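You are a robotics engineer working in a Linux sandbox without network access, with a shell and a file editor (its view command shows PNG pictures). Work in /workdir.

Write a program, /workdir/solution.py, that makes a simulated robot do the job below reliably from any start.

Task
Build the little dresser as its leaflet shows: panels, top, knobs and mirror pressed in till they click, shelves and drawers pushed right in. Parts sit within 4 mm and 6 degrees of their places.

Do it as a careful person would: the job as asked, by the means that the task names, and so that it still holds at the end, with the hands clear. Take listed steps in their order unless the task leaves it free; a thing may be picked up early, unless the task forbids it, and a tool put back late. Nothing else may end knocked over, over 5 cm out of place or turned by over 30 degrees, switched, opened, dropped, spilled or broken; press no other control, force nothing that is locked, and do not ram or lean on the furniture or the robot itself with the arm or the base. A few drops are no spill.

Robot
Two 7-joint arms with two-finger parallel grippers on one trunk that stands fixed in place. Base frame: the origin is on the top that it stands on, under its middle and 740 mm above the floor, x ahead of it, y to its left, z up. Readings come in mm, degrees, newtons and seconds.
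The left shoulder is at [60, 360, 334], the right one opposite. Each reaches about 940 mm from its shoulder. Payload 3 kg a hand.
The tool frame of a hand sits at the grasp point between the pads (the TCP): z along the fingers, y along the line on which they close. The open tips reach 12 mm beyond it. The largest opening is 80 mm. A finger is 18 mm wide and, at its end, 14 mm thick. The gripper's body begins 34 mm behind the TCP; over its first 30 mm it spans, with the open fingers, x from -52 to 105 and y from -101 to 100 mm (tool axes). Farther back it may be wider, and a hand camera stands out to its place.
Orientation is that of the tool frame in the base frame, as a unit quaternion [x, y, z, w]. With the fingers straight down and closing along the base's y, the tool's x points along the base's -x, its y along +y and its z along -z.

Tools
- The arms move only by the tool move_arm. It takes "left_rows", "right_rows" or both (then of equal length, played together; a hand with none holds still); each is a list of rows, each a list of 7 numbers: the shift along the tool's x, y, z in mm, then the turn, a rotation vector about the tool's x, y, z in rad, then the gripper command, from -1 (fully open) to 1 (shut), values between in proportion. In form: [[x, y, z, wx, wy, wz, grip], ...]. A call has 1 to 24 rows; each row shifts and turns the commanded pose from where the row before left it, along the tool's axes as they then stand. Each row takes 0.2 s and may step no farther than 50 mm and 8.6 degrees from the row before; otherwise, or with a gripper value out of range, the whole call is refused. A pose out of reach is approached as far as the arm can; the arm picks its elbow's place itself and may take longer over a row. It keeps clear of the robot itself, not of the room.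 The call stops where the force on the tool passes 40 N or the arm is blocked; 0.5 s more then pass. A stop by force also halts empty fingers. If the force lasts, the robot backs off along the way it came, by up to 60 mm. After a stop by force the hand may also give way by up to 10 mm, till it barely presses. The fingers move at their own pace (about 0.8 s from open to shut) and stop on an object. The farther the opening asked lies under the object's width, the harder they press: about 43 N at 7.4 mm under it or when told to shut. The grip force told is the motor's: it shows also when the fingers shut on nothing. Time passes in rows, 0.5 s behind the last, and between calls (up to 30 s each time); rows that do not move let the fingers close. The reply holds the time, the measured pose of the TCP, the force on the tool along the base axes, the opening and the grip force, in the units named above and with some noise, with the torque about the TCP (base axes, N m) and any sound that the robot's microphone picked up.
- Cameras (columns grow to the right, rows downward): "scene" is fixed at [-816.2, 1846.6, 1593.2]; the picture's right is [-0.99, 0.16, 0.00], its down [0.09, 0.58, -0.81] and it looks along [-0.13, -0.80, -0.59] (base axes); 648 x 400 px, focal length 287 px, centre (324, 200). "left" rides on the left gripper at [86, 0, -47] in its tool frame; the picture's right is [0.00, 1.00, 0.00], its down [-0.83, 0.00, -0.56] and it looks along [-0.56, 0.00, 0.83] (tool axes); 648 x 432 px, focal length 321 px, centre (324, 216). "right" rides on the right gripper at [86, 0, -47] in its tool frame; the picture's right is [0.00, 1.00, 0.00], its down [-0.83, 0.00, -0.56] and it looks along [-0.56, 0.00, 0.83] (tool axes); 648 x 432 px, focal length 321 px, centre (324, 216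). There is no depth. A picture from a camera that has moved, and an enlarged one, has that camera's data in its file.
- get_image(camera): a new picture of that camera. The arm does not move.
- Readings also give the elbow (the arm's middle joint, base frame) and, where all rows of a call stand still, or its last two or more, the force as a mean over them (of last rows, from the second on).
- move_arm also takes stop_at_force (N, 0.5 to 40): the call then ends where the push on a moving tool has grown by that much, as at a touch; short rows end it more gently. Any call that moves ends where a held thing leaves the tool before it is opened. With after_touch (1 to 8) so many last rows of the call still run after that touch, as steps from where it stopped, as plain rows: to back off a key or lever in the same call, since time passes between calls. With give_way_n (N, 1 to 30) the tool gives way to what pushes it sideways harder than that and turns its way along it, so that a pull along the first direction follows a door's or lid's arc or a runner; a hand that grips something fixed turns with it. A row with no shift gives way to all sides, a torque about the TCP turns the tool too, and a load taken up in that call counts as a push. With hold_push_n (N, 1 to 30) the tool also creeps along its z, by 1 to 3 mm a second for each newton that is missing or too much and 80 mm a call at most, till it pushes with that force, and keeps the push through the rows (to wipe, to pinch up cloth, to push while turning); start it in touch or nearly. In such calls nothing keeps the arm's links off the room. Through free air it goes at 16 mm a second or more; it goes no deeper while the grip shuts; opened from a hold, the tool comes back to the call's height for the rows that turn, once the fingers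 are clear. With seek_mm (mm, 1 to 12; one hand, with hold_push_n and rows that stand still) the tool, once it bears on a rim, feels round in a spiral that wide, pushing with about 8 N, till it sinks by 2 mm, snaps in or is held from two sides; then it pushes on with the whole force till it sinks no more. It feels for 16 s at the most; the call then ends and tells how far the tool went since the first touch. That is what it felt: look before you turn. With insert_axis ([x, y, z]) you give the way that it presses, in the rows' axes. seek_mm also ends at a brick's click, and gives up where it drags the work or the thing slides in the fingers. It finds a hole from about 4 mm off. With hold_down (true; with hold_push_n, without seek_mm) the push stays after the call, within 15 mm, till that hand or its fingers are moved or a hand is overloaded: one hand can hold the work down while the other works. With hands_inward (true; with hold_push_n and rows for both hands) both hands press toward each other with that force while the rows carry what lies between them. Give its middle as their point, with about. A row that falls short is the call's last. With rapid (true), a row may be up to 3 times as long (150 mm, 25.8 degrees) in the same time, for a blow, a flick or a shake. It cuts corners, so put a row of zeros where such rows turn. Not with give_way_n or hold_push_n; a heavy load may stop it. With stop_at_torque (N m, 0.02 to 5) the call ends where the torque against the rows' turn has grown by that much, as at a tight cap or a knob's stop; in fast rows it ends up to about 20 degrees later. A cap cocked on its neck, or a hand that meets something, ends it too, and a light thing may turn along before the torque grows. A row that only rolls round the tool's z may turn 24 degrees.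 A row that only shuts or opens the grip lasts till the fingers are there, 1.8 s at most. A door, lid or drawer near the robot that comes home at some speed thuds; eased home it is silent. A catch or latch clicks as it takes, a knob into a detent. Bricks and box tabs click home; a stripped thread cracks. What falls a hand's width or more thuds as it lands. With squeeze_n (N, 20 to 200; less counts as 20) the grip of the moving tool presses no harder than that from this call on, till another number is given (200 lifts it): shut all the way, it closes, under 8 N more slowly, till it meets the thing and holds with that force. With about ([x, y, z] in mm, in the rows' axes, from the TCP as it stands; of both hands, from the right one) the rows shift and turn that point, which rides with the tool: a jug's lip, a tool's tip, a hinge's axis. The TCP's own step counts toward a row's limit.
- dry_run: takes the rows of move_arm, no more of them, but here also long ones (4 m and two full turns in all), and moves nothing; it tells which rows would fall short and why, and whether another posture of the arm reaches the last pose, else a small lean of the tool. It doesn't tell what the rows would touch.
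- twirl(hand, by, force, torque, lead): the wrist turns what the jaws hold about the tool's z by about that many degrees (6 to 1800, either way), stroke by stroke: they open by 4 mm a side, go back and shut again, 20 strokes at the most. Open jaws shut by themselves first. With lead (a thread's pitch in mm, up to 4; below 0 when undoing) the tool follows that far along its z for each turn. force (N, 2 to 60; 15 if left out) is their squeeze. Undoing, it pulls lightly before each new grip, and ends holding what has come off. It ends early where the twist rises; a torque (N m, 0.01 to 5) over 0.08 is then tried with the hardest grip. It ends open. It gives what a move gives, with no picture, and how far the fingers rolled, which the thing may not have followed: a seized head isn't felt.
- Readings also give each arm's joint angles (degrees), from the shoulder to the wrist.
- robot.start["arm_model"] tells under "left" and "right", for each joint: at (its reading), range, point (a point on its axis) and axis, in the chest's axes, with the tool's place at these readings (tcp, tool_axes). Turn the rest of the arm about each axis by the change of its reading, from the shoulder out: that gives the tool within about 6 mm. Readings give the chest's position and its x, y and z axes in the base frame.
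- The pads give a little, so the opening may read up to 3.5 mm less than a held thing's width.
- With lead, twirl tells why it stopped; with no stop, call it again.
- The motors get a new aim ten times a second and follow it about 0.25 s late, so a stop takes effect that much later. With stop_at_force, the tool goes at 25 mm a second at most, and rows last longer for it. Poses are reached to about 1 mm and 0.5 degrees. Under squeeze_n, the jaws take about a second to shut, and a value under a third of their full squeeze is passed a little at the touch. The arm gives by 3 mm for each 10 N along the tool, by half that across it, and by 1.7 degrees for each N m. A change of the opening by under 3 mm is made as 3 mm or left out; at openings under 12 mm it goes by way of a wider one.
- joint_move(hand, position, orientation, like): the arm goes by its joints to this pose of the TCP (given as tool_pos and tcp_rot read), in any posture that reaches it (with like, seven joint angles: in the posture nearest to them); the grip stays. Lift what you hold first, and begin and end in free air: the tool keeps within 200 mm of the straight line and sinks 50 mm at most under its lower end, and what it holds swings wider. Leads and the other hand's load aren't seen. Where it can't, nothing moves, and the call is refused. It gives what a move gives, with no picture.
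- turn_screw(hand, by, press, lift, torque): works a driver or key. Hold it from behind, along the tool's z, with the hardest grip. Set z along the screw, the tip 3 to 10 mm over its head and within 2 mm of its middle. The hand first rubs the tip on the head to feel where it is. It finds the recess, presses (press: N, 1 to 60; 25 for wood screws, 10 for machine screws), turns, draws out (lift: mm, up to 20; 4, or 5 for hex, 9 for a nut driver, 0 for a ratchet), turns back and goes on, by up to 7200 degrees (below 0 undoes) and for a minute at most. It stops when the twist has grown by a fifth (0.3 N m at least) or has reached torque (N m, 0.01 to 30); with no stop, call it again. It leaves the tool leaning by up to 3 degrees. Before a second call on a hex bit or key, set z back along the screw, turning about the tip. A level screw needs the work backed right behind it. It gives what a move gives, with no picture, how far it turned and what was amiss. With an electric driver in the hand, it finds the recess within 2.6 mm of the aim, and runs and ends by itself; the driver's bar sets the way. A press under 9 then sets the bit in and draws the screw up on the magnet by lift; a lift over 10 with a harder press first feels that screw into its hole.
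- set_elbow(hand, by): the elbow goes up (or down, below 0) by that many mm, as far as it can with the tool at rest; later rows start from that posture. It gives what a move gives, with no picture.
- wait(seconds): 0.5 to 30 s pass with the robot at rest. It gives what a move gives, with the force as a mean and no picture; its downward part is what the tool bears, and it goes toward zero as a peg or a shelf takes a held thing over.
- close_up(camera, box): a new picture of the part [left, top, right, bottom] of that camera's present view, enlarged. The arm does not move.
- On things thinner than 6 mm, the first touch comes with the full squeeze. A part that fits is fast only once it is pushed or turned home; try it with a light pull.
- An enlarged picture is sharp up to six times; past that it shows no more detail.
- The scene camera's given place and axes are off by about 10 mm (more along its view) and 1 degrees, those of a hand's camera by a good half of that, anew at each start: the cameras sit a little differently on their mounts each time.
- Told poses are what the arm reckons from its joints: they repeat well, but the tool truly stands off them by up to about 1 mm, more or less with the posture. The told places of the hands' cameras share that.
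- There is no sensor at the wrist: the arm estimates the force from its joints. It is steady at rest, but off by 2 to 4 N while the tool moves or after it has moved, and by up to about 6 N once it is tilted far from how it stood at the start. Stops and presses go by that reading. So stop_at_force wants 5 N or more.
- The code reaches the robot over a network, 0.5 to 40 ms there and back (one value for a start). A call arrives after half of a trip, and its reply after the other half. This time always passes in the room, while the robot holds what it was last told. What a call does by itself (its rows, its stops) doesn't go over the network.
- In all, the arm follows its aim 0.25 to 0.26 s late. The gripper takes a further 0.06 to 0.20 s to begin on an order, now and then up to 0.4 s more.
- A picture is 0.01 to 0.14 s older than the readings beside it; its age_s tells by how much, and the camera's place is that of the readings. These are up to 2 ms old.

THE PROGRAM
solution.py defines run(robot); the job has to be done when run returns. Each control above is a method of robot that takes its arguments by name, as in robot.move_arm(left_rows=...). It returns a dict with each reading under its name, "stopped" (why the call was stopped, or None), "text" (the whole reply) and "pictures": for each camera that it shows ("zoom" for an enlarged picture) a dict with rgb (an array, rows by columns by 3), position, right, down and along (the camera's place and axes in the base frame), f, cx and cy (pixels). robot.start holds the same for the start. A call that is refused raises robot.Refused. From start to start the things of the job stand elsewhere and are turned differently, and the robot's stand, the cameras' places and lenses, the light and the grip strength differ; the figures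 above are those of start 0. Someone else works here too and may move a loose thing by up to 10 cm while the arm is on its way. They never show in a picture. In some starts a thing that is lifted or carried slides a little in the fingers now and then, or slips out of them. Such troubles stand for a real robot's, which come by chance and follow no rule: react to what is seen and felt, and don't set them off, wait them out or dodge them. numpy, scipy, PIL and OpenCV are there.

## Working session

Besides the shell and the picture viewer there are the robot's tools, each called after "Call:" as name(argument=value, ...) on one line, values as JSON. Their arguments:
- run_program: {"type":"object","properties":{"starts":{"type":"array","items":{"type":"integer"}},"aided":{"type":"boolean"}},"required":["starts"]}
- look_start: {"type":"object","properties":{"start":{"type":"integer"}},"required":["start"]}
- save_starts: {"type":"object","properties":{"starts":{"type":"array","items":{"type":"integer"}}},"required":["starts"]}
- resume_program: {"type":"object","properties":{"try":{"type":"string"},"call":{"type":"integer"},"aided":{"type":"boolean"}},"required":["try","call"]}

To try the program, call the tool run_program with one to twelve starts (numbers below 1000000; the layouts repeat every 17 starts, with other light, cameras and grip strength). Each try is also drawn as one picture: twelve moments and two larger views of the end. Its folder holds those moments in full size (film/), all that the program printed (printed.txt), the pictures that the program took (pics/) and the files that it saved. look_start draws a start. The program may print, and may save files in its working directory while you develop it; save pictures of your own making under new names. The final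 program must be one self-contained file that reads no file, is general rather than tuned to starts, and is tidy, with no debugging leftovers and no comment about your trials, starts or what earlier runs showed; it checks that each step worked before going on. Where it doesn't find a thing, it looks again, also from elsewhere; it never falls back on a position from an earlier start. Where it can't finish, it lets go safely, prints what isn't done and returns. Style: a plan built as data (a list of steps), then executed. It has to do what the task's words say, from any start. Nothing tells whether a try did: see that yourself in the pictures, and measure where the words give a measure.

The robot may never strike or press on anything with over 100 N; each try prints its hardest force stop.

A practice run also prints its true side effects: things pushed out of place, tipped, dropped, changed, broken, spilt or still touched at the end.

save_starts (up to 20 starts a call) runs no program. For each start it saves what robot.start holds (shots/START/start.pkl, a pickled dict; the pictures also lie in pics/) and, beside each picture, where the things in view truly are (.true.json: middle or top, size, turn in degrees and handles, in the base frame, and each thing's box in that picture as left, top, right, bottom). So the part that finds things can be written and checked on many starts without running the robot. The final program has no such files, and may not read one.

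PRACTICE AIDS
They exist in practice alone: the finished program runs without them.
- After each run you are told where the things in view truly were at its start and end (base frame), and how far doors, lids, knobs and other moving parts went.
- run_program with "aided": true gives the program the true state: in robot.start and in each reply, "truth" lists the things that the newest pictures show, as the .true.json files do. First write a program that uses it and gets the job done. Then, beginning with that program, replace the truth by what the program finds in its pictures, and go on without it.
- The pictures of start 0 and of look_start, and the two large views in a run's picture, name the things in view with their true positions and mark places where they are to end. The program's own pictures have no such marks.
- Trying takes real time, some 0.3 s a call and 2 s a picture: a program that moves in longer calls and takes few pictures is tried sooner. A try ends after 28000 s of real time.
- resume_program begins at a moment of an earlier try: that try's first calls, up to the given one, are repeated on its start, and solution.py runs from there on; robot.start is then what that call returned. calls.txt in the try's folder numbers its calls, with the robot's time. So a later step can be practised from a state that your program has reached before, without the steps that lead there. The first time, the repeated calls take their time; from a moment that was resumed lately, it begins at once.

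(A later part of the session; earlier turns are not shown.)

```bash
cd /workdir && cat src/head.py src/kit.py src/kin.py
```

```text
import itertools
from collections import namedtuple
from contextlib import contextmanager

import cv2
import numpy as np
from scipy import ndimage
from scipy.optimize import least_squares
from scipy.sparse.csgraph import dijkstra
from scipy.spatial.transform import Rotation as Rot


# ---------------------------------------------------------------- geometry

def unit(v):
    v = np.asarray(v, float)
    return v / np.linalg.norm(v, axis=-1, keepdims=True)


def pose(p=(0, 0, 0), R=np.eye(3)):
    T = np.eye(4)
    T[:3, :3], T[:3, 3] = R, p
    return T


def shift(x=0.0, y=0.0, z=0.0):
    return pose((x, y, z))


def turn(axis, degrees):
    return pose(R=Rot.from_euler(axis, degrees, degrees=True).as_matrix())


def twist(v):
    """The pose of a shift (mm) and a rotation vector (degrees)."""
    return pose(v[:3], Rot.from_rotvec(v[3:6], degrees=True).as_matrix())


def untwist(T):
    return np.r_[T[:3, 3], Rot.from_matrix(T[:3, :3]).as_rotvec(degrees=True)]


def apply(T, points):
    return np.asarray(points, float) @ T[:3, :3].T + T[:3, 3]


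inv = np.linalg.inv
HERE, DOWN = np.eye(4), turn("y", 180)


def level(T):
    """The place on the table under a frame, headed like its x axis."""
    return shift(*T[:2, 3]) @ turn("z", np.degrees(np.arctan2(T[1, 0], T[0, 0])))


def apart(A, B):
    return np.linalg.norm((A - B)[:3, 3])


def between(A, B, step=30.0, angle=8.0):
    """The poses after A up to B, in even steps of at most step mm and angle degrees."""
    spin = Rot.from_matrix(A[:3, :3].T @ B[:3, :3]).as_rotvec()
    d = B[:3, 3] - A[:3, 3]
    n = int(max(1, np.ceil(np.linalg.norm(d) / step), np.ceil(np.degrees(np.linalg.norm(spin)) / angle)))
    return [pose(A[:3, 3] + d * k / n, A[:3, :3] @ Rot.from_rotvec(spin * k / n).as_matrix()) for k in range(1, n + 1)]


def trace(poses, step=30.0, angle=8.0):
    """A polyline of poses, filled in."""
    return [poses[0]] + [T for A, B in zip(poses, poses[1:]) for T in between(A, B, step, angle)]


def carried(Ts, points):
    """The points as they lie in each of the frames Ts."""
    Ts = np.asarray(Ts)
    return points @ Ts[:, :3, :3].transpose(0, 2, 1) + Ts[:, None, :3, 3]


class Trouble(Exception):
    """Something did not go as planned."""


# ---------------------------------------------------------------- the parts
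# Each part goes into its seat along its own -z. The dresser's frame is the plinth's: y to the back, z up.

class Shape:
    """A part as boxes (for hiding and for clearance) and as points on its visible edges.

    A round part is turned about its z; its edges are those seen from the side of its x."""

    def __init__(self, round=False):
        self.round = round
        self.boxes, self.points, self.tangents = np.empty((0, 2, 3)), np.empty((0, 3)), np.empty((0, 3))

    def solid(self, x, y, z):
        self.boxes = np.vstack([self.boxes, [np.sort([x, y, z]).T]])
        return self

    def line(self, a, b, trim=0.5):
        a, b = np.array(a, float), np.array(b, float)
        length = np.linalg.norm(b - a)
        n = int(np.clip(1.6 * np.sqrt(length), 2, 30))
        along = np.linspace(trim, length - trim, n + 2)[1:-1, None]
        self.points = np.vstack([self.points, a + along * unit(b - a)])
        self.tangents = np.vstack([self.tangents, np.tile(unit(b - a), (n, 1))])
        return self

    def lines(self, x, y, z, trim=0.5):
        """Parallel edges: one of x, y, z is a tuple (their span), the others are numbers or lists of numbers."""
        choices = [[v] if isinstance(v, tuple) else [(c, c) for c in np.atleast_1d(v)] for v in (x, y, z)]
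        for spans in itertools.product(*choices):
            self.line(*np.transpose(spans), trim)
        return self

    def frame(self, x, y, z, trim=0.5):
        """The sides of rectangles: two of x, y, z are tuples."""
        for k in [k for k, v in enumerate((x, y, z)) if isinstance(v, tuple)]:
            self.lines(*[list(v) if i == k else v for i, v in enumerate((x, y, z))], trim)
        return self

    def ring(self, centre, u, v, n=24):
        a = np.linspace(0, 2 * np.pi, n, endpoint=False)[:, None]
        self.points = np.vstack([self.points, centre + np.cos(a) * u + np.sin(a) * v])
        self.tangents = np.vstack([self.tangents, unit(np.cos(a) * v - np.sin(a) * u)])
        return self

    def add(self, other, T):
        """Joins another shape, placed at T with its axes parallel to these."""
        self.boxes = np.vstack([self.boxes, np.sort(apply(T, other.boxes), 1)])
        self.points = np.vstack([self.points, apply(T, other.points)])
        self.tangents = np.vstack([self.tangents, other.tangents @ T[:3, :3].T])
        return self

    def skin(self, spacing):
        """Points on the faces of the boxes."""
        out = []
        for lo, hi in self.boxes:
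            grid = np.array(list(itertools.product(*[np.linspace(a, b, 1 + int(np.ceil((b - a) / spacing))) for a, b in zip(lo, hi)])))
            out.append(grid[(np.isclose(grid, lo) | np.isclose(grid, hi)).any(1)])
        return np.vstack(out)


def span(half):
    return -half, half


def panel(half, foot, head):
    s = Shape().solid(span(half), span(2.5), (0, 122)).solid(span(foot), span(2.5), (-9, 0)).solid(span(head), span(2.5), (122, 128))
    s.lines([-half, half], [-2.5, 2.5], (0, 122)).lines([-half, half], span(2.5), [0, 122])
    s.lines((-half, -head), [-2.5, 2.5], 122).lines((head, half), [-2.5, 2.5], 122).lines([-head, head], span(2.5), 122)
    return s.lines([-head, head], [-2.5, 2.5], (122, 127.5)).frame(span(head - 1.2), span(1.3), 130, 0.2)


def side_panel():
    s = panel(44, 35, 16)
    for low, high, edge in ((4, 7, 7), (35.5, 38.5, 35.5), (43.3, 46.3, 46.3), (77.5, 80.5, 77.5), (85.3, 88.3, 88.3)):
        s.solid(span(44), span(6.5), (low, high)).lines(span(44), [-6.5, 6.5], edge)
        s.lines([-44, 44], (2.5, 6.5), edge).lines([-44, 44], (-6.5, -2.5), edge)
    return s


def drawer():
    s = Shape().solid(span(61), (0, 37), (-5, 0)).solid(span(51.5), (0, 3), (-88.9, -5)).solid(span(51.5), (0, 33), (-88.9, -85.5))
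    s.solid((48.5, 51.5), (0, 33), (-88.9, -5)).solid((-51.5, -48.5), (0, 33), (-88.9, -5))
    s.frame(span(61), (0, 37), [-5, 0], 2).lines([-61, 61], 37, (-5, 0)).lines([-51.5, 51.5], 0, (-85.5, -5))
    s.lines([-51.5, -48.5, 48.5, 51.5], 33, (-85.5, -5)).lines(span(48.5), 33, [-85.5, -88.9]).frame(span(48.5), 3, (-85.5, -5))
    return s.ring((0, 18.5, 0), (3.3, 0, 0), (0, 3.3, 0), 16)


def top():
    s = Shape().solid(span(68), span(54), (0, 12)).solid(span(23), (14, 34), (12, 28))
    for sign in (-1, 1):
        s.solid((65 * sign, 68 * sign), span(54), (12, 22)).solid(span(68), (51 * sign, 54 * sign), (12, 22))
    s.frame(span(68), span(54), [0, 22], 6).frame(span(65), span(51), [12, 22], 4).lines([-23, 23], [14, 34], (12, 28))
    return s.frame(span(23), (14, 34), [12, 28]).frame(span(15.3), (21.2, 26.8), 28)


def mirror():
    s = Shape().solid(span(15), span(2.5), (-12, 0)).solid(span(20), span(3), (0, 10)).lines(span(20), [-3, 3], 0).lines([-20, 20], span(3), 0)
    for a in np.radians([12, 28, 45, 62, 78]):
        s.solid(span(39.5 * np.cos(a)), span(3), (47.5 - 39.5 * np.sin(a), 47.5 + 39.5 * np.sin(a)))
    for y, radius in itertools.product((-3, 3), (36, 39.6)):
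        s.ring((0, y, 47.5), (radius, 0, 0), (0, 0, radius), 40)
    return s


def knob():
    s = Shape(round=True).solid(span(2.6), span(2.6), (-7.9, 0)).solid(span(5.5), span(5.5), (0, 14))
    s.solid(span(7.4), span(3), (0, 12)).solid(span(3), span(7.4), (0, 12))
    for radius, z, n in ((8, 0, 24), (6.3, 14, 20), (2.2, -8, 8)):
        s.ring((0, 0, z), (radius, 0, 0), (0, radius, 0), n)
    for _ in range(3):
        s.lines(0, [-8, 8], (0, 12), 0).lines(0, [-3.05, 3.05], (-6, 0), 0)
    return s


def leaflet():
    """A board that leans back along y, on a stand."""
    s = Shape()
    for k in range(14):
        s.solid(span(210), (10 * k - 97, 97 if k < 1 else 97 - 4 * k), (19 * k, 19 * k + 19))
    return s


PLINTH = Shape().solid(span(68), span(54), (0, 18)).frame(span(68), span(54), [0, 18], 6).frame(span(45.3), (41.2, 46.8), 18)
PLINTH.frame((56.2, 61.8), (-38.3, 32.3), 18).frame((-61.8, -56.2), (-38.3, 32.3), 18)
BACK, SIDE, TOP, DRAWER, MIRROR, LEAFLET = panel(61.5, 45, 20), side_panel(), top(), drawer(), mirror(), leaflet()
SHELF = Shape().solid(span(56), span(2), (0, 88)).frame(span(56), [-2, 2], (0, 88), 3)
SHELF.lines([-56, 56], span(2), [3, 85]).lines([-53, 53], span(2), 88)
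KNOB = knob()
FINGER = Shape().solid(span(9.6), (-0.3, 15), (-12, 12.5)).solid(span(11.5), (-0.3, 27), (-40, -9))
PANEL_BLOCK = Shape().solid(span(66), span(118), (0, 19)).frame(span(66), span(118), [0, 19], 6)
KNOB_BLOCK = Shape().solid(span(20), span(72), (0, 17)).frame(span(20), span(72), [0, 17], 5)


# ---------------------------------------------------------------- arms, and the room round them

class Arm:
    """Kinematics of one arm, from the screw axes that the robot tells."""

    def __init__(self, model, chest_pos, chest_axes):
        A, o = np.array(chest_axes, float).T, np.array(chest_pos, float)
        self.at = np.radians(model["at"])
        self.lo, self.hi = np.radians(model["range"]).T
        self.points = np.array(model["point"]) @ A.T + o
        self.axes = unit(np.array(model["axis"]) @ A.T)
        self.home = pose(A @ model["tcp"] + o, Rot.from_matrix(A @ np.array(model["tool_axes"]).T).as_matrix())
        self.K = np.array([np.cross(np.eye(3), a) for a in self.axes])
        self.KK = self.K @ self.K
        self.forearm = np.sign(self.axes[4] @ (self.points[4] - self.points[3]))
        x, y, z = self.points[0]
        self.column = np.array([[x - 30, y, 30, 105]] + [[x, y, h, 70] for h in np.linspace(120, z - 50, 4)])

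    def chain(self, q):
        """For postures q (n, 7): the tool poses, and the points and axes of the joints."""
        n = len(q)
        R, t = np.tile(np.eye(3), (n, 1, 1)), np.zeros((n, 3))
        points, axes = np.empty((n, 7, 3)), np.empty((n, 7, 3))
        s, c = np.sin(q - self.at), 1 - np.cos(q - self.at)
        for j in range(7):
            points[:, j], axes[:, j] = R @ self.points[j] + t, R @ self.axes[j]
            R = R @ (np.eye(3) + s[:, j, None, None] * self.K[j] + c[:, j, None, None] * self.KK[j])
            t = points[:, j] - R @ self.points[j]
        T = np.tile(np.eye(4), (n, 1, 1))
        T[:, :3, :3], T[:, :3, 3] = R @ self.home[:3, :3], R @ self.home[:3, 3] + t
        return T, points, axes

    def solve(self, goal, q, steps=30, centre=0.0):
        """Damped least squares from the postures q to the poses goal; centre pulls off the joint limits."""
        q = np.array(q, float)
        mid, half = (self.hi + self.lo) / 2, (self.hi - self.lo) / 2
        for i in range(steps + 1):
            T, points, axes = self.chain(q)
            turn = Rot.from_matrix(goal[..., :3, :3] @ T[:, :3, :3].transpose(0, 2, 1)).as_rotvec()
            err = np.hstack([(goal[..., :3, 3] - T[:, :3, 3]) / 300, turn])
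            size = np.linalg.norm(err, axis=1, keepdims=True)
            if i == steps or (not centre and size.max() < 1e-3):
                return q, size[:, 0] < 4e-3
            J = np.concatenate([np.cross(axes, T[:, None, :3, 3] - points) / 300, axes], 2)
            inverse = np.linalg.solve(J.transpose(0, 2, 1) @ J + (1e-3 + 0.02 * size[..., None]) * np.eye(6), J.transpose(0, 2, 1))
            dq = (err[:, None] @ inverse)[:, 0]
            if centre and i < steps - 5:
                pull = -centre * ((q - mid) / half) ** 7
                dq += pull - (pull[:, None] @ J @ inverse)[:, 0]
            dq /= np.maximum(1, np.abs(dq).max(1, keepdims=True) / 0.5)
            q = np.clip(q + dq, self.lo, self.hi)

    def slack(self, q):
        """Degrees left to the nearest joint limit."""
        return np.degrees(np.minimum(q - self.lo, self.hi - q).min(-1))

    def links(self, q):
        """The tool poses, and balls (x, y, z, radius) round the upper arm, the forearm and the wrist."""
        T, p, a = self.chain(q)
        shoulder, elbow, wrist, fore = p[:, 0], p[:, 3], p[:, 4], self.forearm * a[:, 4]
        tool = lambda back: T[:, :3, 3] - back * T[:, :3, 2]
        upper = [(shoulder + k * a[:, 1], 68) for k in (-60, 60)] + [(shoulder + k * (p[:, 2] - shoulder), 65) for k in (0.35, 0.6, 0.85)]
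        lower = [(elbow + k * a[:, 3], 66) for k in (-55, 55)] + [(wrist - 280 * fore, 64), (wrist - 200 * fore, 64)]
        lower += [(wrist - k * fore + side * a[:, 5], 40) for k in (140, 75) for side in (-72, 72)]
        end = [(wrist + k * a[:, 5], 54) for k in (-72, 0, 72)] + [((wrist + tool(207)) / 2, 52), (tool(190), 50), (tool(240), 50)]
        return T, *(np.stack([np.c_[c, np.full(len(c), r)] for c, r in balls], 1) for balls in (upper, lower, end))


def finger_balls(opening):
    """Balls (x, y, z, radius) round the two fingers, in the tool's frame."""
    one = [(x, y, z, 3.5) for x in (-6.5, -2, 2, 6.5) for y in (3, 7, 11.5) for z in (9.5, 5, 0, -5) if abs(x) > 3 or y > 10 or z > 9]
    one += [(x, y, z, 6) for x in (-5, 5) for y, z in ((12, -10), (15, -16), (19, -23), (21, -30), (7, -29))]
    return np.array([(x, sign * (y + opening / 2), z, r) for x, y, z, r in one for sign in (-1, 1)])


HAND_BALLS = np.array(
    [(x, y, -43, 12) for x in (-11, 11) for y in np.linspace(-92, 92, 15)]
    + [(0, y, z, r) for y in np.linspace(-78, 78, 7) for z, r in ((-62, 28), (-86, 30))]
    + [(-42, y, z, 14) for y in (-14, 0, 14) for z in (-49, -66)]
    + [(x, y, z, 13) for x, z in ((93, -53), (100, -63), (84, -58), (90, -70)) for y in (-5, 5)]
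    + [(x, 0, -60 - 0.42 * (90 - x), 11) for x in (45, 58, 71)]
    + [(0, 0, -125, 49), (0, 0, -155, 49), (44, 44, -118, 32), (44, -44, -118, 32), (0, 75, -110, 28), (0, -75, -110, 28)])


ROUGH_BALLS = np.array([(0, y, -8, 22) for y in (-40, -14, 14, 40)] + [(0, y, -64, 38) for y in (-74, -25, 25, 74)]
                       + [(-38, 0, -58, 27), (90, 0, -61, 24), (55, 0, -75, 22), (0, 0, -135, 52), (20, 50, -118, 48), (20, -50, -118, 48)])
MAST = np.array([(-90, 0, z, 45) for z in range(40, 850, 60)] + [(-90, 0, 880, 90)])


def placed(Ts, balls):
    return np.concatenate([carried(Ts, balls[:, :3]), np.tile(balls[:, 3:], (len(Ts), 1, 1))], 2)


def ball_gap(a, b):
    """For each set of balls in a, the least distance to the balls b."""
    d = np.linalg.norm(a[..., :, None, :3] - b[..., None, :, :3], axis=-1) - a[..., :, None, 3] - b[..., None, :, 3]
    return d.min((-1, -2))


class Thing:
    """Something on the table. With a parent (another thing, or a hand) it rides along with that."""

    def __init__(self, name, shape, T=None, parent=None):
        self.name, self.shape, self.local, self.parent = name, shape, T, parent
        self.fitted = False

    @property
    def T(self):
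        return self.local if self.parent is None else self.parent.T @ self.local

    @property
    def root(self):
        return self.parent.root if isinstance(self.parent, Thing) else self

    def rides_on(self, other):
        return other is self or other is self.parent or isinstance(self.parent, Thing) and self.parent.rides_on(other)

    def put(self, T, parent=None):
        self.local, self.parent = T if parent is None else inv(parent.T) @ T, parent


class Room:
    """What the arms have to keep clear of: the table, known things, and a distance field of unknown clutter."""

    CORNER, CELL, CELLS = np.array([0.0, -750, 0]), 5.0, (156, 400, 40)

    def __init__(self):
        self.things = [Thing("wall", Shape().solid((770, 900), span(2000), (0, 2000)), np.eye(4)),
                       Thing("side wall", Shape().solid(span(2000), (-200, 0), (0, 2000)), shift(y=-610))]
        self.clutter = np.full(self.CELLS, 200.0)

    def chart_clutter(self, views, kit):
        """All that is neither bare table nor a known thing; it is taken to be the taller the farther it is from the kit's places."""
        chart = Chart(views, self.CORNER[:2], (self.CORNER + self.CELL * np.array(self.CELLS))[:2], self.CELL, self.bodies()[2:])
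        covered = np.maximum(chart.footprints("wood", (0,)), chart.footprints("wood", (10,))) < 0.1
        apart = np.min([np.hypot(chart.x - x, chart.y - y) for x, y in kit], 0)
        height = np.clip(0.42 * apart, 35, 180) * ndimage.binary_opening(covered, np.ones((2, 2)))
        self.clutter = ndimage.distance_transform_edt(height[..., None] <= self.CELL * np.arange(self.CELLS[2]), self.CELL) - self.CELL

    def bodies(self, skip=()):
        """(shape, pose) of all things that do not ride on one of skip."""
        return [(t.shape, t.T) for t in self.things if not any(t.rides_on(s) for s in skip)]

    def riders(self, base):
        """(shape, pose in the frame of base) of all that rides on base, a thing or a hand."""
        back = inv(base.T)
        return [(t.shape, back @ t.T) for t in self.things if t.rides_on(base)]

    def corners(self, base):
        """The corners of the box round a thing and what is fitted to it."""
        boxes = self.whole(base).boxes
        return apply(base.T, list(itertools.product(*zip(boxes[:, 0].min(0), boxes[:, 1].max(0)))))

    def whole(self, base):
        """One shape of a thing and all that is fitted to it."""
        shape = Shape(base.shape.round)
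        for part, T in self.riders(base):
            shape.add(part, T)
        return shape

    def ground(self, skip):
        """A function that tells, for points on the table, how far they lie from what stands on it."""
        x, y = np.meshgrid(*[self.CORNER[k] + self.CELL * np.arange(self.CELLS[k]) for k in (0, 1)], indexing="ij")
        spare = self.gap(np.stack([x, y, 0 * x + 8, 0 * x], -1).reshape(-1, 1, 4), self.bodies(skip), lift=50).reshape(x.shape)
        return lambda points: ndimage.map_coordinates(spare, np.moveaxis((points - self.CORNER)[..., :2] / self.CELL, -1, 0), order=1, cval=-1)

    def gap(self, balls, bodies, floor=True, lift=0.0):
        """For each set of balls (n, m, 4), the least distance to the bodies, the clutter and the table (taken lift lower)."""
        centres, radii = balls[..., :3], balls[..., 3]
        least = np.full(radii.shape, 45.0)
        if floor:
            cell = np.rint((centres - self.CORNER) / self.CELL).astype(int)
            kept = np.clip(cell, 0, np.array(self.CELLS) - 1)
            beyond = self.CELL * np.linalg.norm(cell - kept, axis=-1)
            least = np.minimum(least, np.minimum(centres[..., 2] + lift, np.hypot(self.clutter[tuple(np.moveaxis(kept, -1, 0))], beyond)) - radii)
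        for shape, T in bodies:
            local = (centres - T[:3, 3]) @ T[:3, :3]
            outside = np.maximum(shape.boxes[:, 0].min(0) - local, local - shape.boxes[:, 1].max(0)).max(-1) - radii
            near = outside < least
            if near.any():
                d = np.maximum(shape.boxes[:, 0] - local[near][:, None], local[near][:, None] - shape.boxes[:, 1])
                d = np.linalg.norm(np.maximum(d, 0), axis=2) + np.minimum(d.max(2), 0)
                least[near] = np.minimum(least[near], d.min(1) - radii[near])
        return least.min(-1, initial=45.0)
```

```bash
cd /workdir && cat src/edge.py src/see.py
```

```text
def hidden(eye, points, things):
    """Which points lie behind a box of things, a list of (shape, pose), as seen from eye."""
    out = np.zeros(len(points), bool)
    for shape, T in things:
        e = apply(inv(T), eye)
        d = (apply(inv(T), points) - e)[:, None] + 1e-9
        t0, t1 = (shape.boxes[:, 0] + 0.12 - e) / d, (shape.boxes[:, 1] - 0.12 - e) / d
        near, far = np.minimum(t0, t1).max(2), np.maximum(t0, t1).min(2)
        out |= ((near < far) & (near < 1) & (far > 0)).any(1)
    return out


def told_pose(picture):
    return pose(picture["position"], Rot.from_matrix(np.array([picture[k] for k in ("right", "down", "along")]).T).as_matrix())


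class View:
    """One picture. told is its camera's pose by the arm's readings, and mount the true pose in that frame."""

    def __init__(self, picture, told, mount=np.eye(4), blinds=(), tint=None):
        self.told, self.T = told, told @ mount
        self.f, self.centre = picture["f"], np.array([picture["cx"], picture["cy"]]) - 0.5
        self.rgb, self.blinds, self.tint = np.asarray(picture["rgb"]), list(blinds), tint
        self.size = np.array(self.rgb.shape[1::-1])
        self.tone = cv2.GaussianBlur(np.log(self.rgb.astype(np.float32) + 25), (0, 0), 0.8)

    def remount(self, mount):
        self.T = self.told @ mount

    def project(self, points, T=None):
        p = apply(inv(self.T if T is None else T), points)
        return self.centre + self.f * p[..., :2] / np.maximum(p[..., 2:], 1)

    def meets(self, pixel, z):
        """The point at height z that a pixel shows."""
        ray = self.T[:3, :3] @ np.r_[(pixel - self.centre) / self.f, 1]
        return self.T[:3, 3] + ray * (z - self.T[2, 3]) / ray[2]

    def inside(self, pixels, border=3):
        return ((pixels > border) & (pixels < self.size - 1 - np.array(border))).all(-1)

    def edges(self, pixels, normals, reach):
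        """Edge strength (0 to 1) at the peaks across each point, in half pixels, and the peaks' offsets."""
        steps = np.arange(-2 * reach - 3, 2 * reach + 4) / 2
        across = pixels[:, None] + steps[:, None] * normals[:, None]
        tangent = (normals[:, ::-1] * (1, -1))[:, None]
        tone = sum(cv2.remap(self.tone, (across + s * tangent).astype(np.float32), None, cv2.INTER_LINEAR,
                             borderMode=cv2.BORDER_REPLICATE) for s in (-3, -1.5, 0, 1.5, 3)) / 5
        g = np.linalg.norm(tone[:, 4:] - tone[:, :-4], axis=2)
        before, here, after = g[:, :-2], g[:, 1:-1], g[:, 2:]
        strength = np.where((here > before) & (here >= after), here ** 2 / (here ** 2 + 0.07 ** 2), 0)
        return strength, steps[3:-3] + np.clip(0.25 * (before - after) / np.minimum(before - 2 * here + after, -1e-9), -0.25, 0.25)


def outline(shape, T, view, others, pivot=np.eye(4)):
    """The edge points of a shape that a view shows: indices, pixels, normals, and pixels per unit of twist."""
    eye = view.T[:3, 3]
    facing = turn("z", np.degrees(np.arctan2(*apply(inv(T), eye)[1::-1]))) if shape.round else HERE
    points = apply(facing, shape.points)
    world = apply(T, points)
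    pixels = view.project(world)
    along = view.project(world + 0.1 * shape.tangents @ (T @ facing)[:3, :3].T) - pixels
    seen = np.flatnonzero(view.inside(pixels) & (np.linalg.norm(along, axis=1) > 0.02 * view.f / np.linalg.norm(world - eye, axis=1)))
    seen = seen[~hidden(eye, world[seen], [(shape, T @ facing), *others, *view.blinds])]
    normals = unit(along[seen])[:, ::-1] * (-1, 1)
    moved = [view.project(apply(T @ pivot @ twist(0.01 * e) @ inv(pivot), points[seen])) - pixels[seen] for e in np.eye(6)]
    return seen, pixels[seen], normals, 100 * (np.array(moved) * normals).sum(2).T


class Fit:
    """The pose near T at which a shape's edges lie on those of the views.

    spread gives the doubt about T along and about the axes of pivot, a frame on the shape (mm, degrees; 0 is certain).
    score is the share of the visible edges that were found, and doubt what is left of spread."""

    def __init__(self, shape, T, views, spread, others=(), pivot=np.eye(4)):
        self.shape, self.T, self.views, self.others, self.pivot = shape, T, views, list(others), pivot
        self.spread = np.array(spread, float)
        self.score, self.doubt, self.matches = 0.0, self.spread, []
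        self.offset = np.zeros(6)
        if self.search():
            for width in (2.5, 1.5, 1.0, 0.7):
                self.refine(width)

    def advance(self, step):
        self.offset = self.offset + step
        self.T = self.T @ self.pivot @ twist(step * self.spread) @ inv(self.pivot)

    def search(self):
        """Cross-entropy search for the twist that brings most edge points onto edges."""
        lines = [(view, *outline(self.shape, self.T, view, self.others, self.pivot)[1:]) for view in self.views]
        lines = [line for line in lines if len(line[1])]
        if sum(len(line[1]) for line in lines) < 12:
            return False
        J = np.vstack([line[3] for line in lines]) * self.spread
        reach = int(np.clip(2.5 * np.percentile(np.linalg.norm(J, axis=1), 90), 4, 90))
        peaks = np.vstack([view.edges(pixels, normals, reach)[0] for view, pixels, normals, _ in lines]).astype(np.float32)
        rng = np.random.default_rng(0)
        tries, step = rng.normal(size=(3000, 6)), 0.5
        for _ in range(7):
            blur = max(0.7, 0.12 * step * reach)
            field = np.max([np.roll(peaks, k, 1) * np.exp(-k * k / 8 / blur ** 2) for k in range(-int(4 * blur), int(4 * blur) + 1)], 0)
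            column = np.clip(np.rint(2 * (tries @ J.T + reach)).astype(int), 0, 4 * reach)
            gain = field[np.arange(len(J)), column].mean(1) - 0.004 * (tries ** 2 * (self.spread > 0)).sum(1)
            best = tries[np.argsort(-gain)[:25]]
            tries = np.vstack([best, np.repeat(best, 30, 0) + step * rng.normal(size=(750, 6)) * rng.uniform(0, 1, (750, 6))])
            step *= 0.6
        self.advance(best[0])
        return True

    def refine(self, width):
        """A robust least squares step to the nearest edges."""
        self.matches, rows = [], []
        for view in self.views:
            seen, pixels, normals, J = outline(self.shape, self.T, view, self.others, self.pivot)
            if len(seen):
                strength, at = view.edges(pixels, normals, 5)
                merit = strength * np.exp(-0.5 * (at / (1.5 * width)) ** 2)
                k = np.arange(len(seen)), merit.argmax(1)
                self.matches.append((view, self.shape.points[seen], pixels + at[k][:, None] * normals, normals, merit[k]))
                rows.append(np.c_[J * self.spread, at[k], merit[k]])
        if not rows:
            return
        rows = np.vstack(rows)
        J, gap, merit, step = rows[:, :6], rows[:, 6], rows[:, 7], np.zeros(6)
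        for _ in range(4):
            w = 0.5 * merit / (1 + ((gap - J @ step) / width) ** 2)
            H = J.T @ (J * w[:, None]) + np.eye(6)
            step = np.linalg.solve(H, J.T @ (w * gap) - self.offset)
        self.advance(step)
        self.score, self.doubt = merit.mean(), np.sqrt(np.diag(inv(H))) * self.spread


def calibrate(fits, T):
    """From fits of one part that rests on the table at about T: the true pose of the camera in its told frame, and of the part."""
    matches = [m for fit in fits for m in fit.matches]
    moved = lambda x: shift(*T[:3, 3]) @ twist(x) @ shift(*-T[:3, 3]) @ T

    def misfit(x):
        gaps = [((view.project(apply(moved(x[6:12]), points), view.told @ twist(x[:6]) @ twist(wobble)) - pixels) * normals).sum(1) * merit
                for wobble, (view, points, pixels, normals, merit) in zip(x[12:].reshape(-1, 6), matches)]
        gaps = np.concatenate(gaps)
        return np.r_[gaps / (1 + gaps ** 2) ** 0.25, x / prior]

    prior = np.r_[[10] * 3, [1] * 3, 50, 50, 0.3, 0.05, 0.05, 20, np.tile([0.3] * 3 + [0.05] * 3, len(matches))]
    x = least_squares(misfit, np.zeros(len(prior)), x_scale=prior).x
    return twist(x[:6]), moved(x[6:12])


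# ---------------------------------------------------------------- finding things by their colour

def chroma(rgb):
    """Logarithms of red over green, of blue over green, and of green."""
    r, g, b = np.moveaxis(np.log(cv2.GaussianBlur(np.asarray(rgb, np.float32), (0, 0), 0.7) + 4), -1, 0)
    return np.dstack([r - g, b - g, g])


def table_tint(views):
    """The chroma of the table's wood, which fills most of these views."""
    c = np.vstack([chroma(view.rgb)[::4, ::4].reshape(-1, 3) for view in views])
    c = c[(c[:, 0] - c[:, 1] > 0.25) & (c[:, 1] < -0.1) & (c[:, 2] > 3.8)]
    return np.median(c, 0)


def colours(view):
    """How much each pixel is of each colour (0 to 1), judged against the table's wood."""
    red, blue, light = np.moveaxis(chroma(view.rgb) - view.tint, -1, 0)
    warm = red + 0.5 * blue
    over = lambda value, level, soft: np.clip(0.5 + (value - level) / soft, 0, 1).astype(np.float32)
    pale, cold = over(blue - 0.1 * light, 0.12, 0.06), over(blue - warm, 0.42, 0.1)
    return {"wood": over(-np.abs(warm), -0.05, 0.03) * (1 - pale) * over(blue, -0.17, 0.06),
            "brown": over(warm, 0.055, 0.04) * over(-warm, -0.24, 0.1) * over(-blue, -0.24, 0.08) * over(blue, -0.2, 0.1),
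            "white": pale * (1 - cold) * over(-np.abs(warm + 0.01), -0.07, 0.04) * over(light, -0.7, 0.3),
            "blue": cold,
            "pink": over(warm, 0.24, 0.1) * over(blue, 0.15, 0.1),
            "gold": over(-blue, 0.16, 0.1) * over(-warm, -0.08, 0.06)}


def silhouettes(view, bodies, border):
    """The pixels that the bodies cover, with a border (mm) round them."""
    mask = np.zeros(view.rgb.shape[:2], np.uint8)
    for shape, T in bodies:
        for box in shape.boxes:
            corners = view.project(apply(T, list(itertools.product(*(box + [[-border], [border]]).T))))
            cv2.fillConvexPoly(mask, cv2.convexHull(corners.clip(-9000, 9000).astype(np.int32)), 1)
    return mask > 0


class Chart:
    """The table from above, in square cells, as several views show it. The bodies known pass for bare table."""

    def __init__(self, views, low, high, cell, known=()):
        self.views, self.cell = views, cell
        self.x, self.y = np.meshgrid(*[np.arange(a, b, cell) for a, b in zip(low, high)], indexing="ij")
        self.steep = np.array([(1 + ((self.x - x) ** 2 + (self.y - y) ** 2) / z ** 2) ** -6 for x, y, z in (v.T[:3, 3] for v in views)])
        self.colours = [colours(view) for view in views]
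        for view, shares in zip(views, self.colours):
            explained, blind = silhouettes(view, known, 4), silhouettes(view, view.blinds, 3)
            for name, share in shares.items():
                share[explained], share[blind] = 0.7 * (name == "wood"), np.nan

    def layer(self, names, z):
        """For each view, how much the cells at height z show of these colours; not a number where it does not see them."""
        layers = []
        for view, shares in zip(self.views, self.colours):
            pixels = view.project(np.dstack([self.x, self.y, np.full(self.x.shape, z)])).astype(np.float32)
            share = sum(shares[name] for name in names.split()).clip(0, 1)
            layers.append(cv2.remap(share, pixels, None, cv2.INTER_LINEAR, borderValue=float("nan")))
        return np.array(layers)

    def vote(self, layers):
        """The mean of the views, the steep ones counting most; a half where none sees."""
        weights = np.where(np.isnan(layers), 0, self.steep)
        return ((weights * np.nan_to_num(layers)).sum(0) + 0.001) / (weights.sum(0) + 0.002)

    def footprints(self, names, heights):
        """From 1 where the column over a cell has these colours to -1 where it has not."""
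        return 2 * np.min([self.vote(self.layer(names, z)) for z in heights], 0).astype(np.float32) - 1

    def match(self, patterns, yaws, count):
        """The best places (score, pose) for patterns: each colours, heights, and rectangles (x span, y span, sign) drawn in order."""
        patterns = [(self.footprints(names, heights), boxes) for names, heights, boxes in patterns]
        reach = int(max(np.hypot(np.abs(x).max(), np.abs(y).max()) for _, boxes in patterns for x, y, _ in boxes) / self.cell) + 1
        u, v = self.cell * np.mgrid[-reach:reach + 1, -reach:reach + 1]
        best, turned = np.full(self.x.shape, -1.0), np.zeros(self.x.shape)
        for yaw in yaws:
            c, s = np.cos(np.radians(yaw)), np.sin(np.radians(yaw))
            score = 0
            for chart, boxes in patterns:
                kernel = np.zeros(u.shape, np.float32)
                for (x0, x1), (y0, y1), weight in boxes:
                    kernel[(c * u + s * v >= x0) & (c * u + s * v < x1) & (c * v - s * u >= y0) & (c * v - s * u < y1)] = weight
                for part in (kernel > 0, kernel < 0):
                    kernel[part] /= np.abs(kernel[part]).sum()
                score = score + cv2.filter2D(chart, -1, kernel / np.abs(kernel).sum(), borderType=cv2.BORDER_CONSTANT) / len(patterns)
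            turned[score > best] = yaw
            best = np.maximum(best, score)
        peaks = np.argwhere(best == ndimage.maximum_filter(best, reach + 1))
        peaks = sorted(map(tuple, peaks), key=lambda k: -best[k])[:count]
        return [(best[k], shift(self.x[k], self.y[k]) @ turn("z", turned[k])) for k in peaks]


def patch(x, y, rim=12.0):
    """The pattern of a rectangle with something else round it."""
    return [((x[0] - rim, x[1] + rim), (y[0] - rim, y[1] + rim), -1), (x, y, 1)]
```

```bash
cd /workdir && cat src/hand.py
```

```text
# ---------------------------------------------------------------- moving a hand

def skin_balls(bodies, spacing, radius=0.0):
    points = np.vstack([np.empty((0, 3))] + [apply(T, shape.skin(spacing)) for shape, T in bodies])
    points = points[np.unique(np.rint(1.5 * points / spacing), axis=0, return_index=True)[1]] if radius else points
    return np.c_[points, np.full(len(points), radius)]


class Hand:
    """One arm with its gripper and its camera."""

    def __init__(self, cell, name):
        self.cell, self.robot, self.room, self.name = cell, cell.robot, cell.room, name
        start = cell.reading
        self.arm = Arm(start["arm_model"][name], start["chest position"], start["chest axes"])
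        self.aim, self.opening, self.mount = self.T, 80.0, np.eye(4)
        self.rest = np.radians([0, -50, 0, 115, 0, 110, 0])
        self.rng = np.random.default_rng(1)
        picture = start["pictures"].get(name) or self.robot.get_image(camera=name)["pictures"][name]
        self.lens = View(picture, told_pose(picture))
        self.camera, self.tint = inv(self.T) @ self.lens.told, None

    def read(self, key):
        return np.array(self.cell.reading[f"{self.name}_{key}"], float)

    @property
    def T(self):
        return pose(self.read("tool_pos"), Rot.from_quat(self.read("tcp_rot")).as_matrix())

    @property
    def q(self):
        return np.radians(self.read("joint angles"))

    @property
    def width(self):
        return float(self.read("grip_width"))

    @property
    def held(self):
        return next((thing for thing in self.room.things if thing.parent is self), None)

    @property
    def other(self):
        return next(hand for hand in self.cell.hands if hand is not self)

    # -- pictures

    def look(self, points=None, border=12.0):
        """A picture: the whole, or enlarged to show the points with a border (mm) round them."""
        size, eye, zoom = self.lens.size, self.T @ self.camera @ self.mount, 1.0
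        if points is not None:
            pixels = self.lens.project(points, eye)
            pad = border * self.lens.f / np.linalg.norm(points - eye[:3, 3], axis=1).min()
            low, high = np.clip([pixels.min(0) - pad, pixels.max(0) + pad], 0, size)
            zoom = min(6.0, (size / np.maximum(high - low, 1)).min())
        if zoom < 1.15:
            picture = self.robot.get_image(camera=self.name)["pictures"][self.name]
        else:
            extent = np.ceil(size[1] / zoom / 2) * np.array([2 * size[0] / size[1], 2])
            corner = np.clip((low + high - extent) // 2, 0, size - extent)
            picture = self.robot.close_up(camera=self.name, box=np.r_[corner, corner + extent].astype(int).tolist())["pictures"]["zoom"]
        told = told_pose(picture)
        told[:3, 3] = self.T[:3, 3] - told[:3, :3] @ inv(self.camera)[:3, 3]
        fingers = [(FINGER, self.T @ turn("z", a) @ shift(y=self.width / 2)) for a in (0, 180)]
        return View(picture, told, self.mount, fingers, self.tint)

    def overlook(self, x, y, height):
        """Brings the camera over a place on the table, looking down. Tells whether it could."""
        options = []
        for yaw, aside in itertools.product((90, 270, 0, 180), (0, 0.25)):
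            eye = shift(x, y) @ turn("z", yaw) @ turn("x", 180 + np.degrees(aside)) @ shift(z=-height)
            T = eye @ inv(self.camera)
            if len(options) < 2 and self.fits([T, T], self.opening, load=self.room.riders(self), margin=25) > 0:
                options += [(cost + 8 * aside + (yaw % 180 == 0), q, T) for cost, q in self.postures([T], self.room.riders(self))[:1]]
        if options:
            cost, q, T = min(options, key=lambda option: option[0])
            self.enter([T], [(cost, q)])
        return bool(options)

    # -- straight moves

    def rows(self, poses):
        steps = [inv(A) @ B for A, B in zip([self.aim] + poses, poses)]
        return [[*step[:3, 3].tolist(), *Rot.from_matrix(step[:3, :3]).as_rotvec().tolist(), 1 - self.opening / 40] for step in steps]

    def move(self, *poses, step=40.0, angle=8.0, **options):
        """Straight through the poses. Tells whether the way was free."""
        poses = trace([self.aim, *poses], step, angle)[1:]
        for k in range(0, len(poses), 24):
            reply = self.cell.call("move_arm", **{self.name + "_rows": self.rows(poses[k:k + 24])}, **options)
            self.aim = self.T if reply["stopped"] else poses[k:k + 24][-1]
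            if reply["stopped"]:
                return False
        return True

    def glide(self, *poses, **options):
        """A move that has to get through."""
        if not self.move(*poses, **options) or np.linalg.norm((self.T - poses[-1])[:3, 3]) > 8:
            self.aim = self.T
            raise Trouble(f"the {self.name} hand did not get where it should")

    def can_follow(self, poses):
        return "every row is in reach" in self.robot.dry_run(**{self.name + "_rows": self.rows(poses)})["text"]

    def settle(self, goal, tip=np.eye(4), tolerance=0.3):
        """Corrects the aim till the frame tip, which rides on the tool, reads as it should."""
        for _ in range(5):
            error = untwist(inv(self.T @ tip) @ goal @ tip)
            if np.abs(error).max() < tolerance:
                break
            self.move(self.aim @ tip @ twist(error) @ inv(tip), step=6)

    def open(self, opening, **options):
        self.opening = float(np.clip(opening, 0, 80))
        self.move(self.aim, **options)

    # -- clearance

    def body(self, q, load):
        """The balls round the arm, from the upper arm out, and those round the hand and its load."""
        T, *links = self.arm.links(q)
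        return *links, placed(T, ROUGH_BALLS), placed(T, load)

    def elbow_room(self, q, load, neighbour):
        """For postures q, the least gap between the arm's own parts, and to the balls neighbour."""
        upper, lower, wrist, hand, load = self.body(q, load)
        end = np.concatenate([wrist, hand, load], 1)
        gaps = [ball_gap(end, self.arm.column), ball_gap(end, upper), ball_gap(lower, self.arm.column) + 15,
                ball_gap(np.concatenate([hand[:, :-3], load], 1), lower) + 10,
                ball_gap(np.concatenate([upper[:, 2:], lower, end], 1), np.vstack([neighbour, MAST, self.other.arm.column])) - 30]
        return np.min(gaps, 0)

    def neighbour(self, q=None):
        other = self.other
        balls = other.body((other.q if q is None else q)[None], skin_balls(self.room.riders(other), 40, 15))
        return np.concatenate(balls, 1)[0]

    def fits(self, poses, opening, near=(), load=(), skip=(), margin=2.0):
        """What the hand and its load have to spare along the poses: they may come right up to the things near, and keep margin from others."""
        poses = trace(poses, 12, 5)
        balls = placed(poses, np.vstack([HAND_BALLS, finger_balls(opening)]))
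        far = self.room.bodies([self, *near, *skip])
        close = [(t.shape, t.T) for t in self.room.things if any(t.rides_on(n) for n in near) and not any(t.rides_on(s) for s in skip)]
        spare = min(self.room.gap(balls, far, lift=margin - 1).min() - margin, self.room.gap(balls, close, False).min() + 0.5)
        if len(load) and spare > 0:
            spare = min(spare, self.room.gap(placed(poses, skin_balls(load, 15)), far, lift=60).min() - margin / 2)
        return spare

    def postures(self, poses, load=(), skip=(), beside=None):
        """(cost, posture) for those postures at the first pose from which the arm can follow the others, best first."""
        arm, poses = self.arm, trace(poses, 40, 10)
        seeds = np.vstack([self.q, self.rng.uniform(arm.lo, arm.hi, (48, 7))])
        seeds[1:, 0] = np.arctan2(*(poses[-1][:2, 3] - arm.points[0, :2])[::-1]) * arm.axes[0, 2] + self.rng.uniform(-1.3, 1.3, 48)
        q, good = arm.solve(poses[-1], seeds, 28, 0.3)
        q = q[good]
        way = [q[np.unique(np.rint(q / 0.2), axis=0, return_index=True)[1]]]
        for goal in poses[-2::-1]:
            if len(way[0]):
                q, good = arm.solve(goal, way[0], 6)
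                good &= (np.abs(q - way[0]).max(1) < 0.5) & (arm.slack(q) > 4)
                way = [step[good] for step in [q] + way]
        if not len(way[0]):
            return []
        q, shape = np.concatenate(way), (len(way), -1)
        balls = np.concatenate(arm.links(q)[2:], 1)
        room = self.room.gap(balls, self.room.bodies([self, *skip])) - 8
        own = self.elbow_room(q, skin_balls(load, 40, 10), self.neighbour(self.other.rest if beside is None else beside)) - 10
        spare, slack = np.minimum(room, own).reshape(shape).min(0), arm.slack(q).reshape(shape).min(0)
        cost = 20 / (spare.clip(0, 30) + 8) + 20 / slack.clip(1, 30) + 0.15 * np.abs(way[0] - self.q).sum(1) + 0.3 * np.abs(way[0][:, 2])
        return [(cost[k], way[0][k]) for k in np.argsort(cost) if spare[k] > 0 and slack[k] > 4]

    # -- moves by the joints

    def route(self, goal, margin):
        """Postures that lead to goal, with straight and free lines in joint space between them."""
        arm, ends = self.arm, np.array([self.q, goal])
        load, bodies, neighbour = skin_balls(self.room.riders(self), 30, 8), self.room.bodies([self]), self.neighbour()

        def clearance(q):
            balls = np.concatenate(self.body(q, load)[1:], 1)
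            spare = np.minimum(self.room.gap(balls, bodies), self.elbow_room(q, load, neighbour))
            if self.held and self.held.name == "plinth":
                spare = np.minimum(spare, 1000 * ((arm.chain(q)[0] @ self.held.local)[:, 2, 2] - 0.88))
            return spare

        def free(a, b):
            q = np.linspace(a, b, 2 + int(np.abs(b - a).max() / 0.035))
            eased = at_ends - 3 + 60 * np.abs(q[:, None] - ends).max(2)
            return (clearance(q) >= np.minimum(margin, eased.min(1))).all()

        at_ends, T = clearance(ends), arm.chain(ends)[0]
        if free(*ends):
            return ends
        raised = [arm.solve(shift(z=z) @ T, ends)[0] for z in (60, 140, 250)]
        blends = self.rng.uniform(size=(400, 7))
        blends = blends * raised[2][0] + (1 - blends) * raised[2][1] + self.rng.normal(size=(400, 7)) * self.rng.uniform(0.1, 1, (400, 1))
        nodes = np.vstack(raised + [blends.clip(arm.lo + 0.15, arm.hi - 0.15)])
        nodes = np.vstack([ends, nodes[(clearance(nodes) > margin) & (arm.slack(nodes) > 5)][:70]])
        length = np.linalg.norm((nodes[:, None] - nodes) * (2, 2, 1.5, 1.5, 0.7, 0.7, 0.4), axis=2) ** 1.2 + 0.5
        checked = set()
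        for _ in range(250):
            distance, before = dijkstra(length, indices=1, return_predecessors=True)
            if not np.isfinite(distance[0]):
                break
            path = [0]
            while path[-1] != 1:
                path.append(before[path[-1]])
            for a, b in zip(path, path[1:]):
                if (a, b) not in checked and not free(nodes[a], nodes[b]):
                    length[a, b] = length[b, a] = 0
                    break
                checked.add((a, b))
            else:
                return nodes[path]
        return None

    def travel(self, goal):
        """Through free air to a posture, in hops so short that the robot takes them straight."""
        for margin in (30, 30, 18, 18):
            route = self.route(goal, margin)
            if route is not None and all(self.hop(q) for a, b in zip(route, route[1:]) for q in
                                         np.linspace(a, b, 2 + int(np.abs(b - a) @ (1, 1, 1, 1, 0.5, 0.5, 0.1) / 1.3))[1:]):
                return
            self.other.park()
        raise Trouble(f"the {self.name} arm found no free way")

    def hop(self, q):
        """To a posture nearby: by the joints or, where the robot will not do that, by rows along the same way."""
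        poses = list(self.arm.chain(np.linspace(self.q, q, 9))[0][1:])
        try:
            reply = self.cell.call("joint_move", hand=self.name, position=poses[-1][:3, 3].tolist(),
                                   orientation=Rot.from_matrix(poses[-1][:3, :3]).as_quat().tolist(), like=np.degrees(q).tolist())
            self.aim = self.T if reply["stopped"] else poses[-1]
        except self.robot.Refused:
            if not self.can_follow(poses):
                return False
            self.glide(*poses)
            return np.abs(self.q - q).max() < 0.4
        if reply["stopped"]:
            raise Trouble(f"the {self.name} arm was stopped on its way")
        return True

    def park(self):
        if np.abs(self.q - self.rest)[:6].max() > 0.3 and not self.cell.parking:
            self.cell.parking = True
            try:
                self.travel(np.r_[self.rest[:6], self.q[6]])
            finally:
                self.cell.parking = False

    def enter(self, poses, postures=None, **conditions):
        """Goes to the first of the poses, in a posture from which the robot will follow the others."""
        if postures is None:
            postures = self.postures(poses, self.room.riders(self), **conditions)
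        for _, q in postures[:3]:
            if ball_gap(np.concatenate(self.body(q[None], np.empty((0, 4))), 1), self.neighbour())[0] < 150 and "beside" not in conditions:
                self.other.park()
            self.travel(q)
            self.move(poses[0])
            if len(poses) < 2 or self.can_follow(poses[1:]):
                return
        raise Trouble(f"the {self.name} arm does not reach")


class Cell:
    """The robot with its two hands, its latest readings, and the room."""

    def __init__(self, robot):
        self.robot, self.reading, self.room, self.parking, self.sounds = robot, robot.start, Room(), False, []
        self.hands = [Hand(self, name) for name in ("left", "right")]

    def call(self, control, **arguments):
        self.reading = getattr(self.robot, control)(**arguments)
        self.sounds += [line for line in self.reading["text"].splitlines() if line.startswith("heard")]
        return self.reading
```

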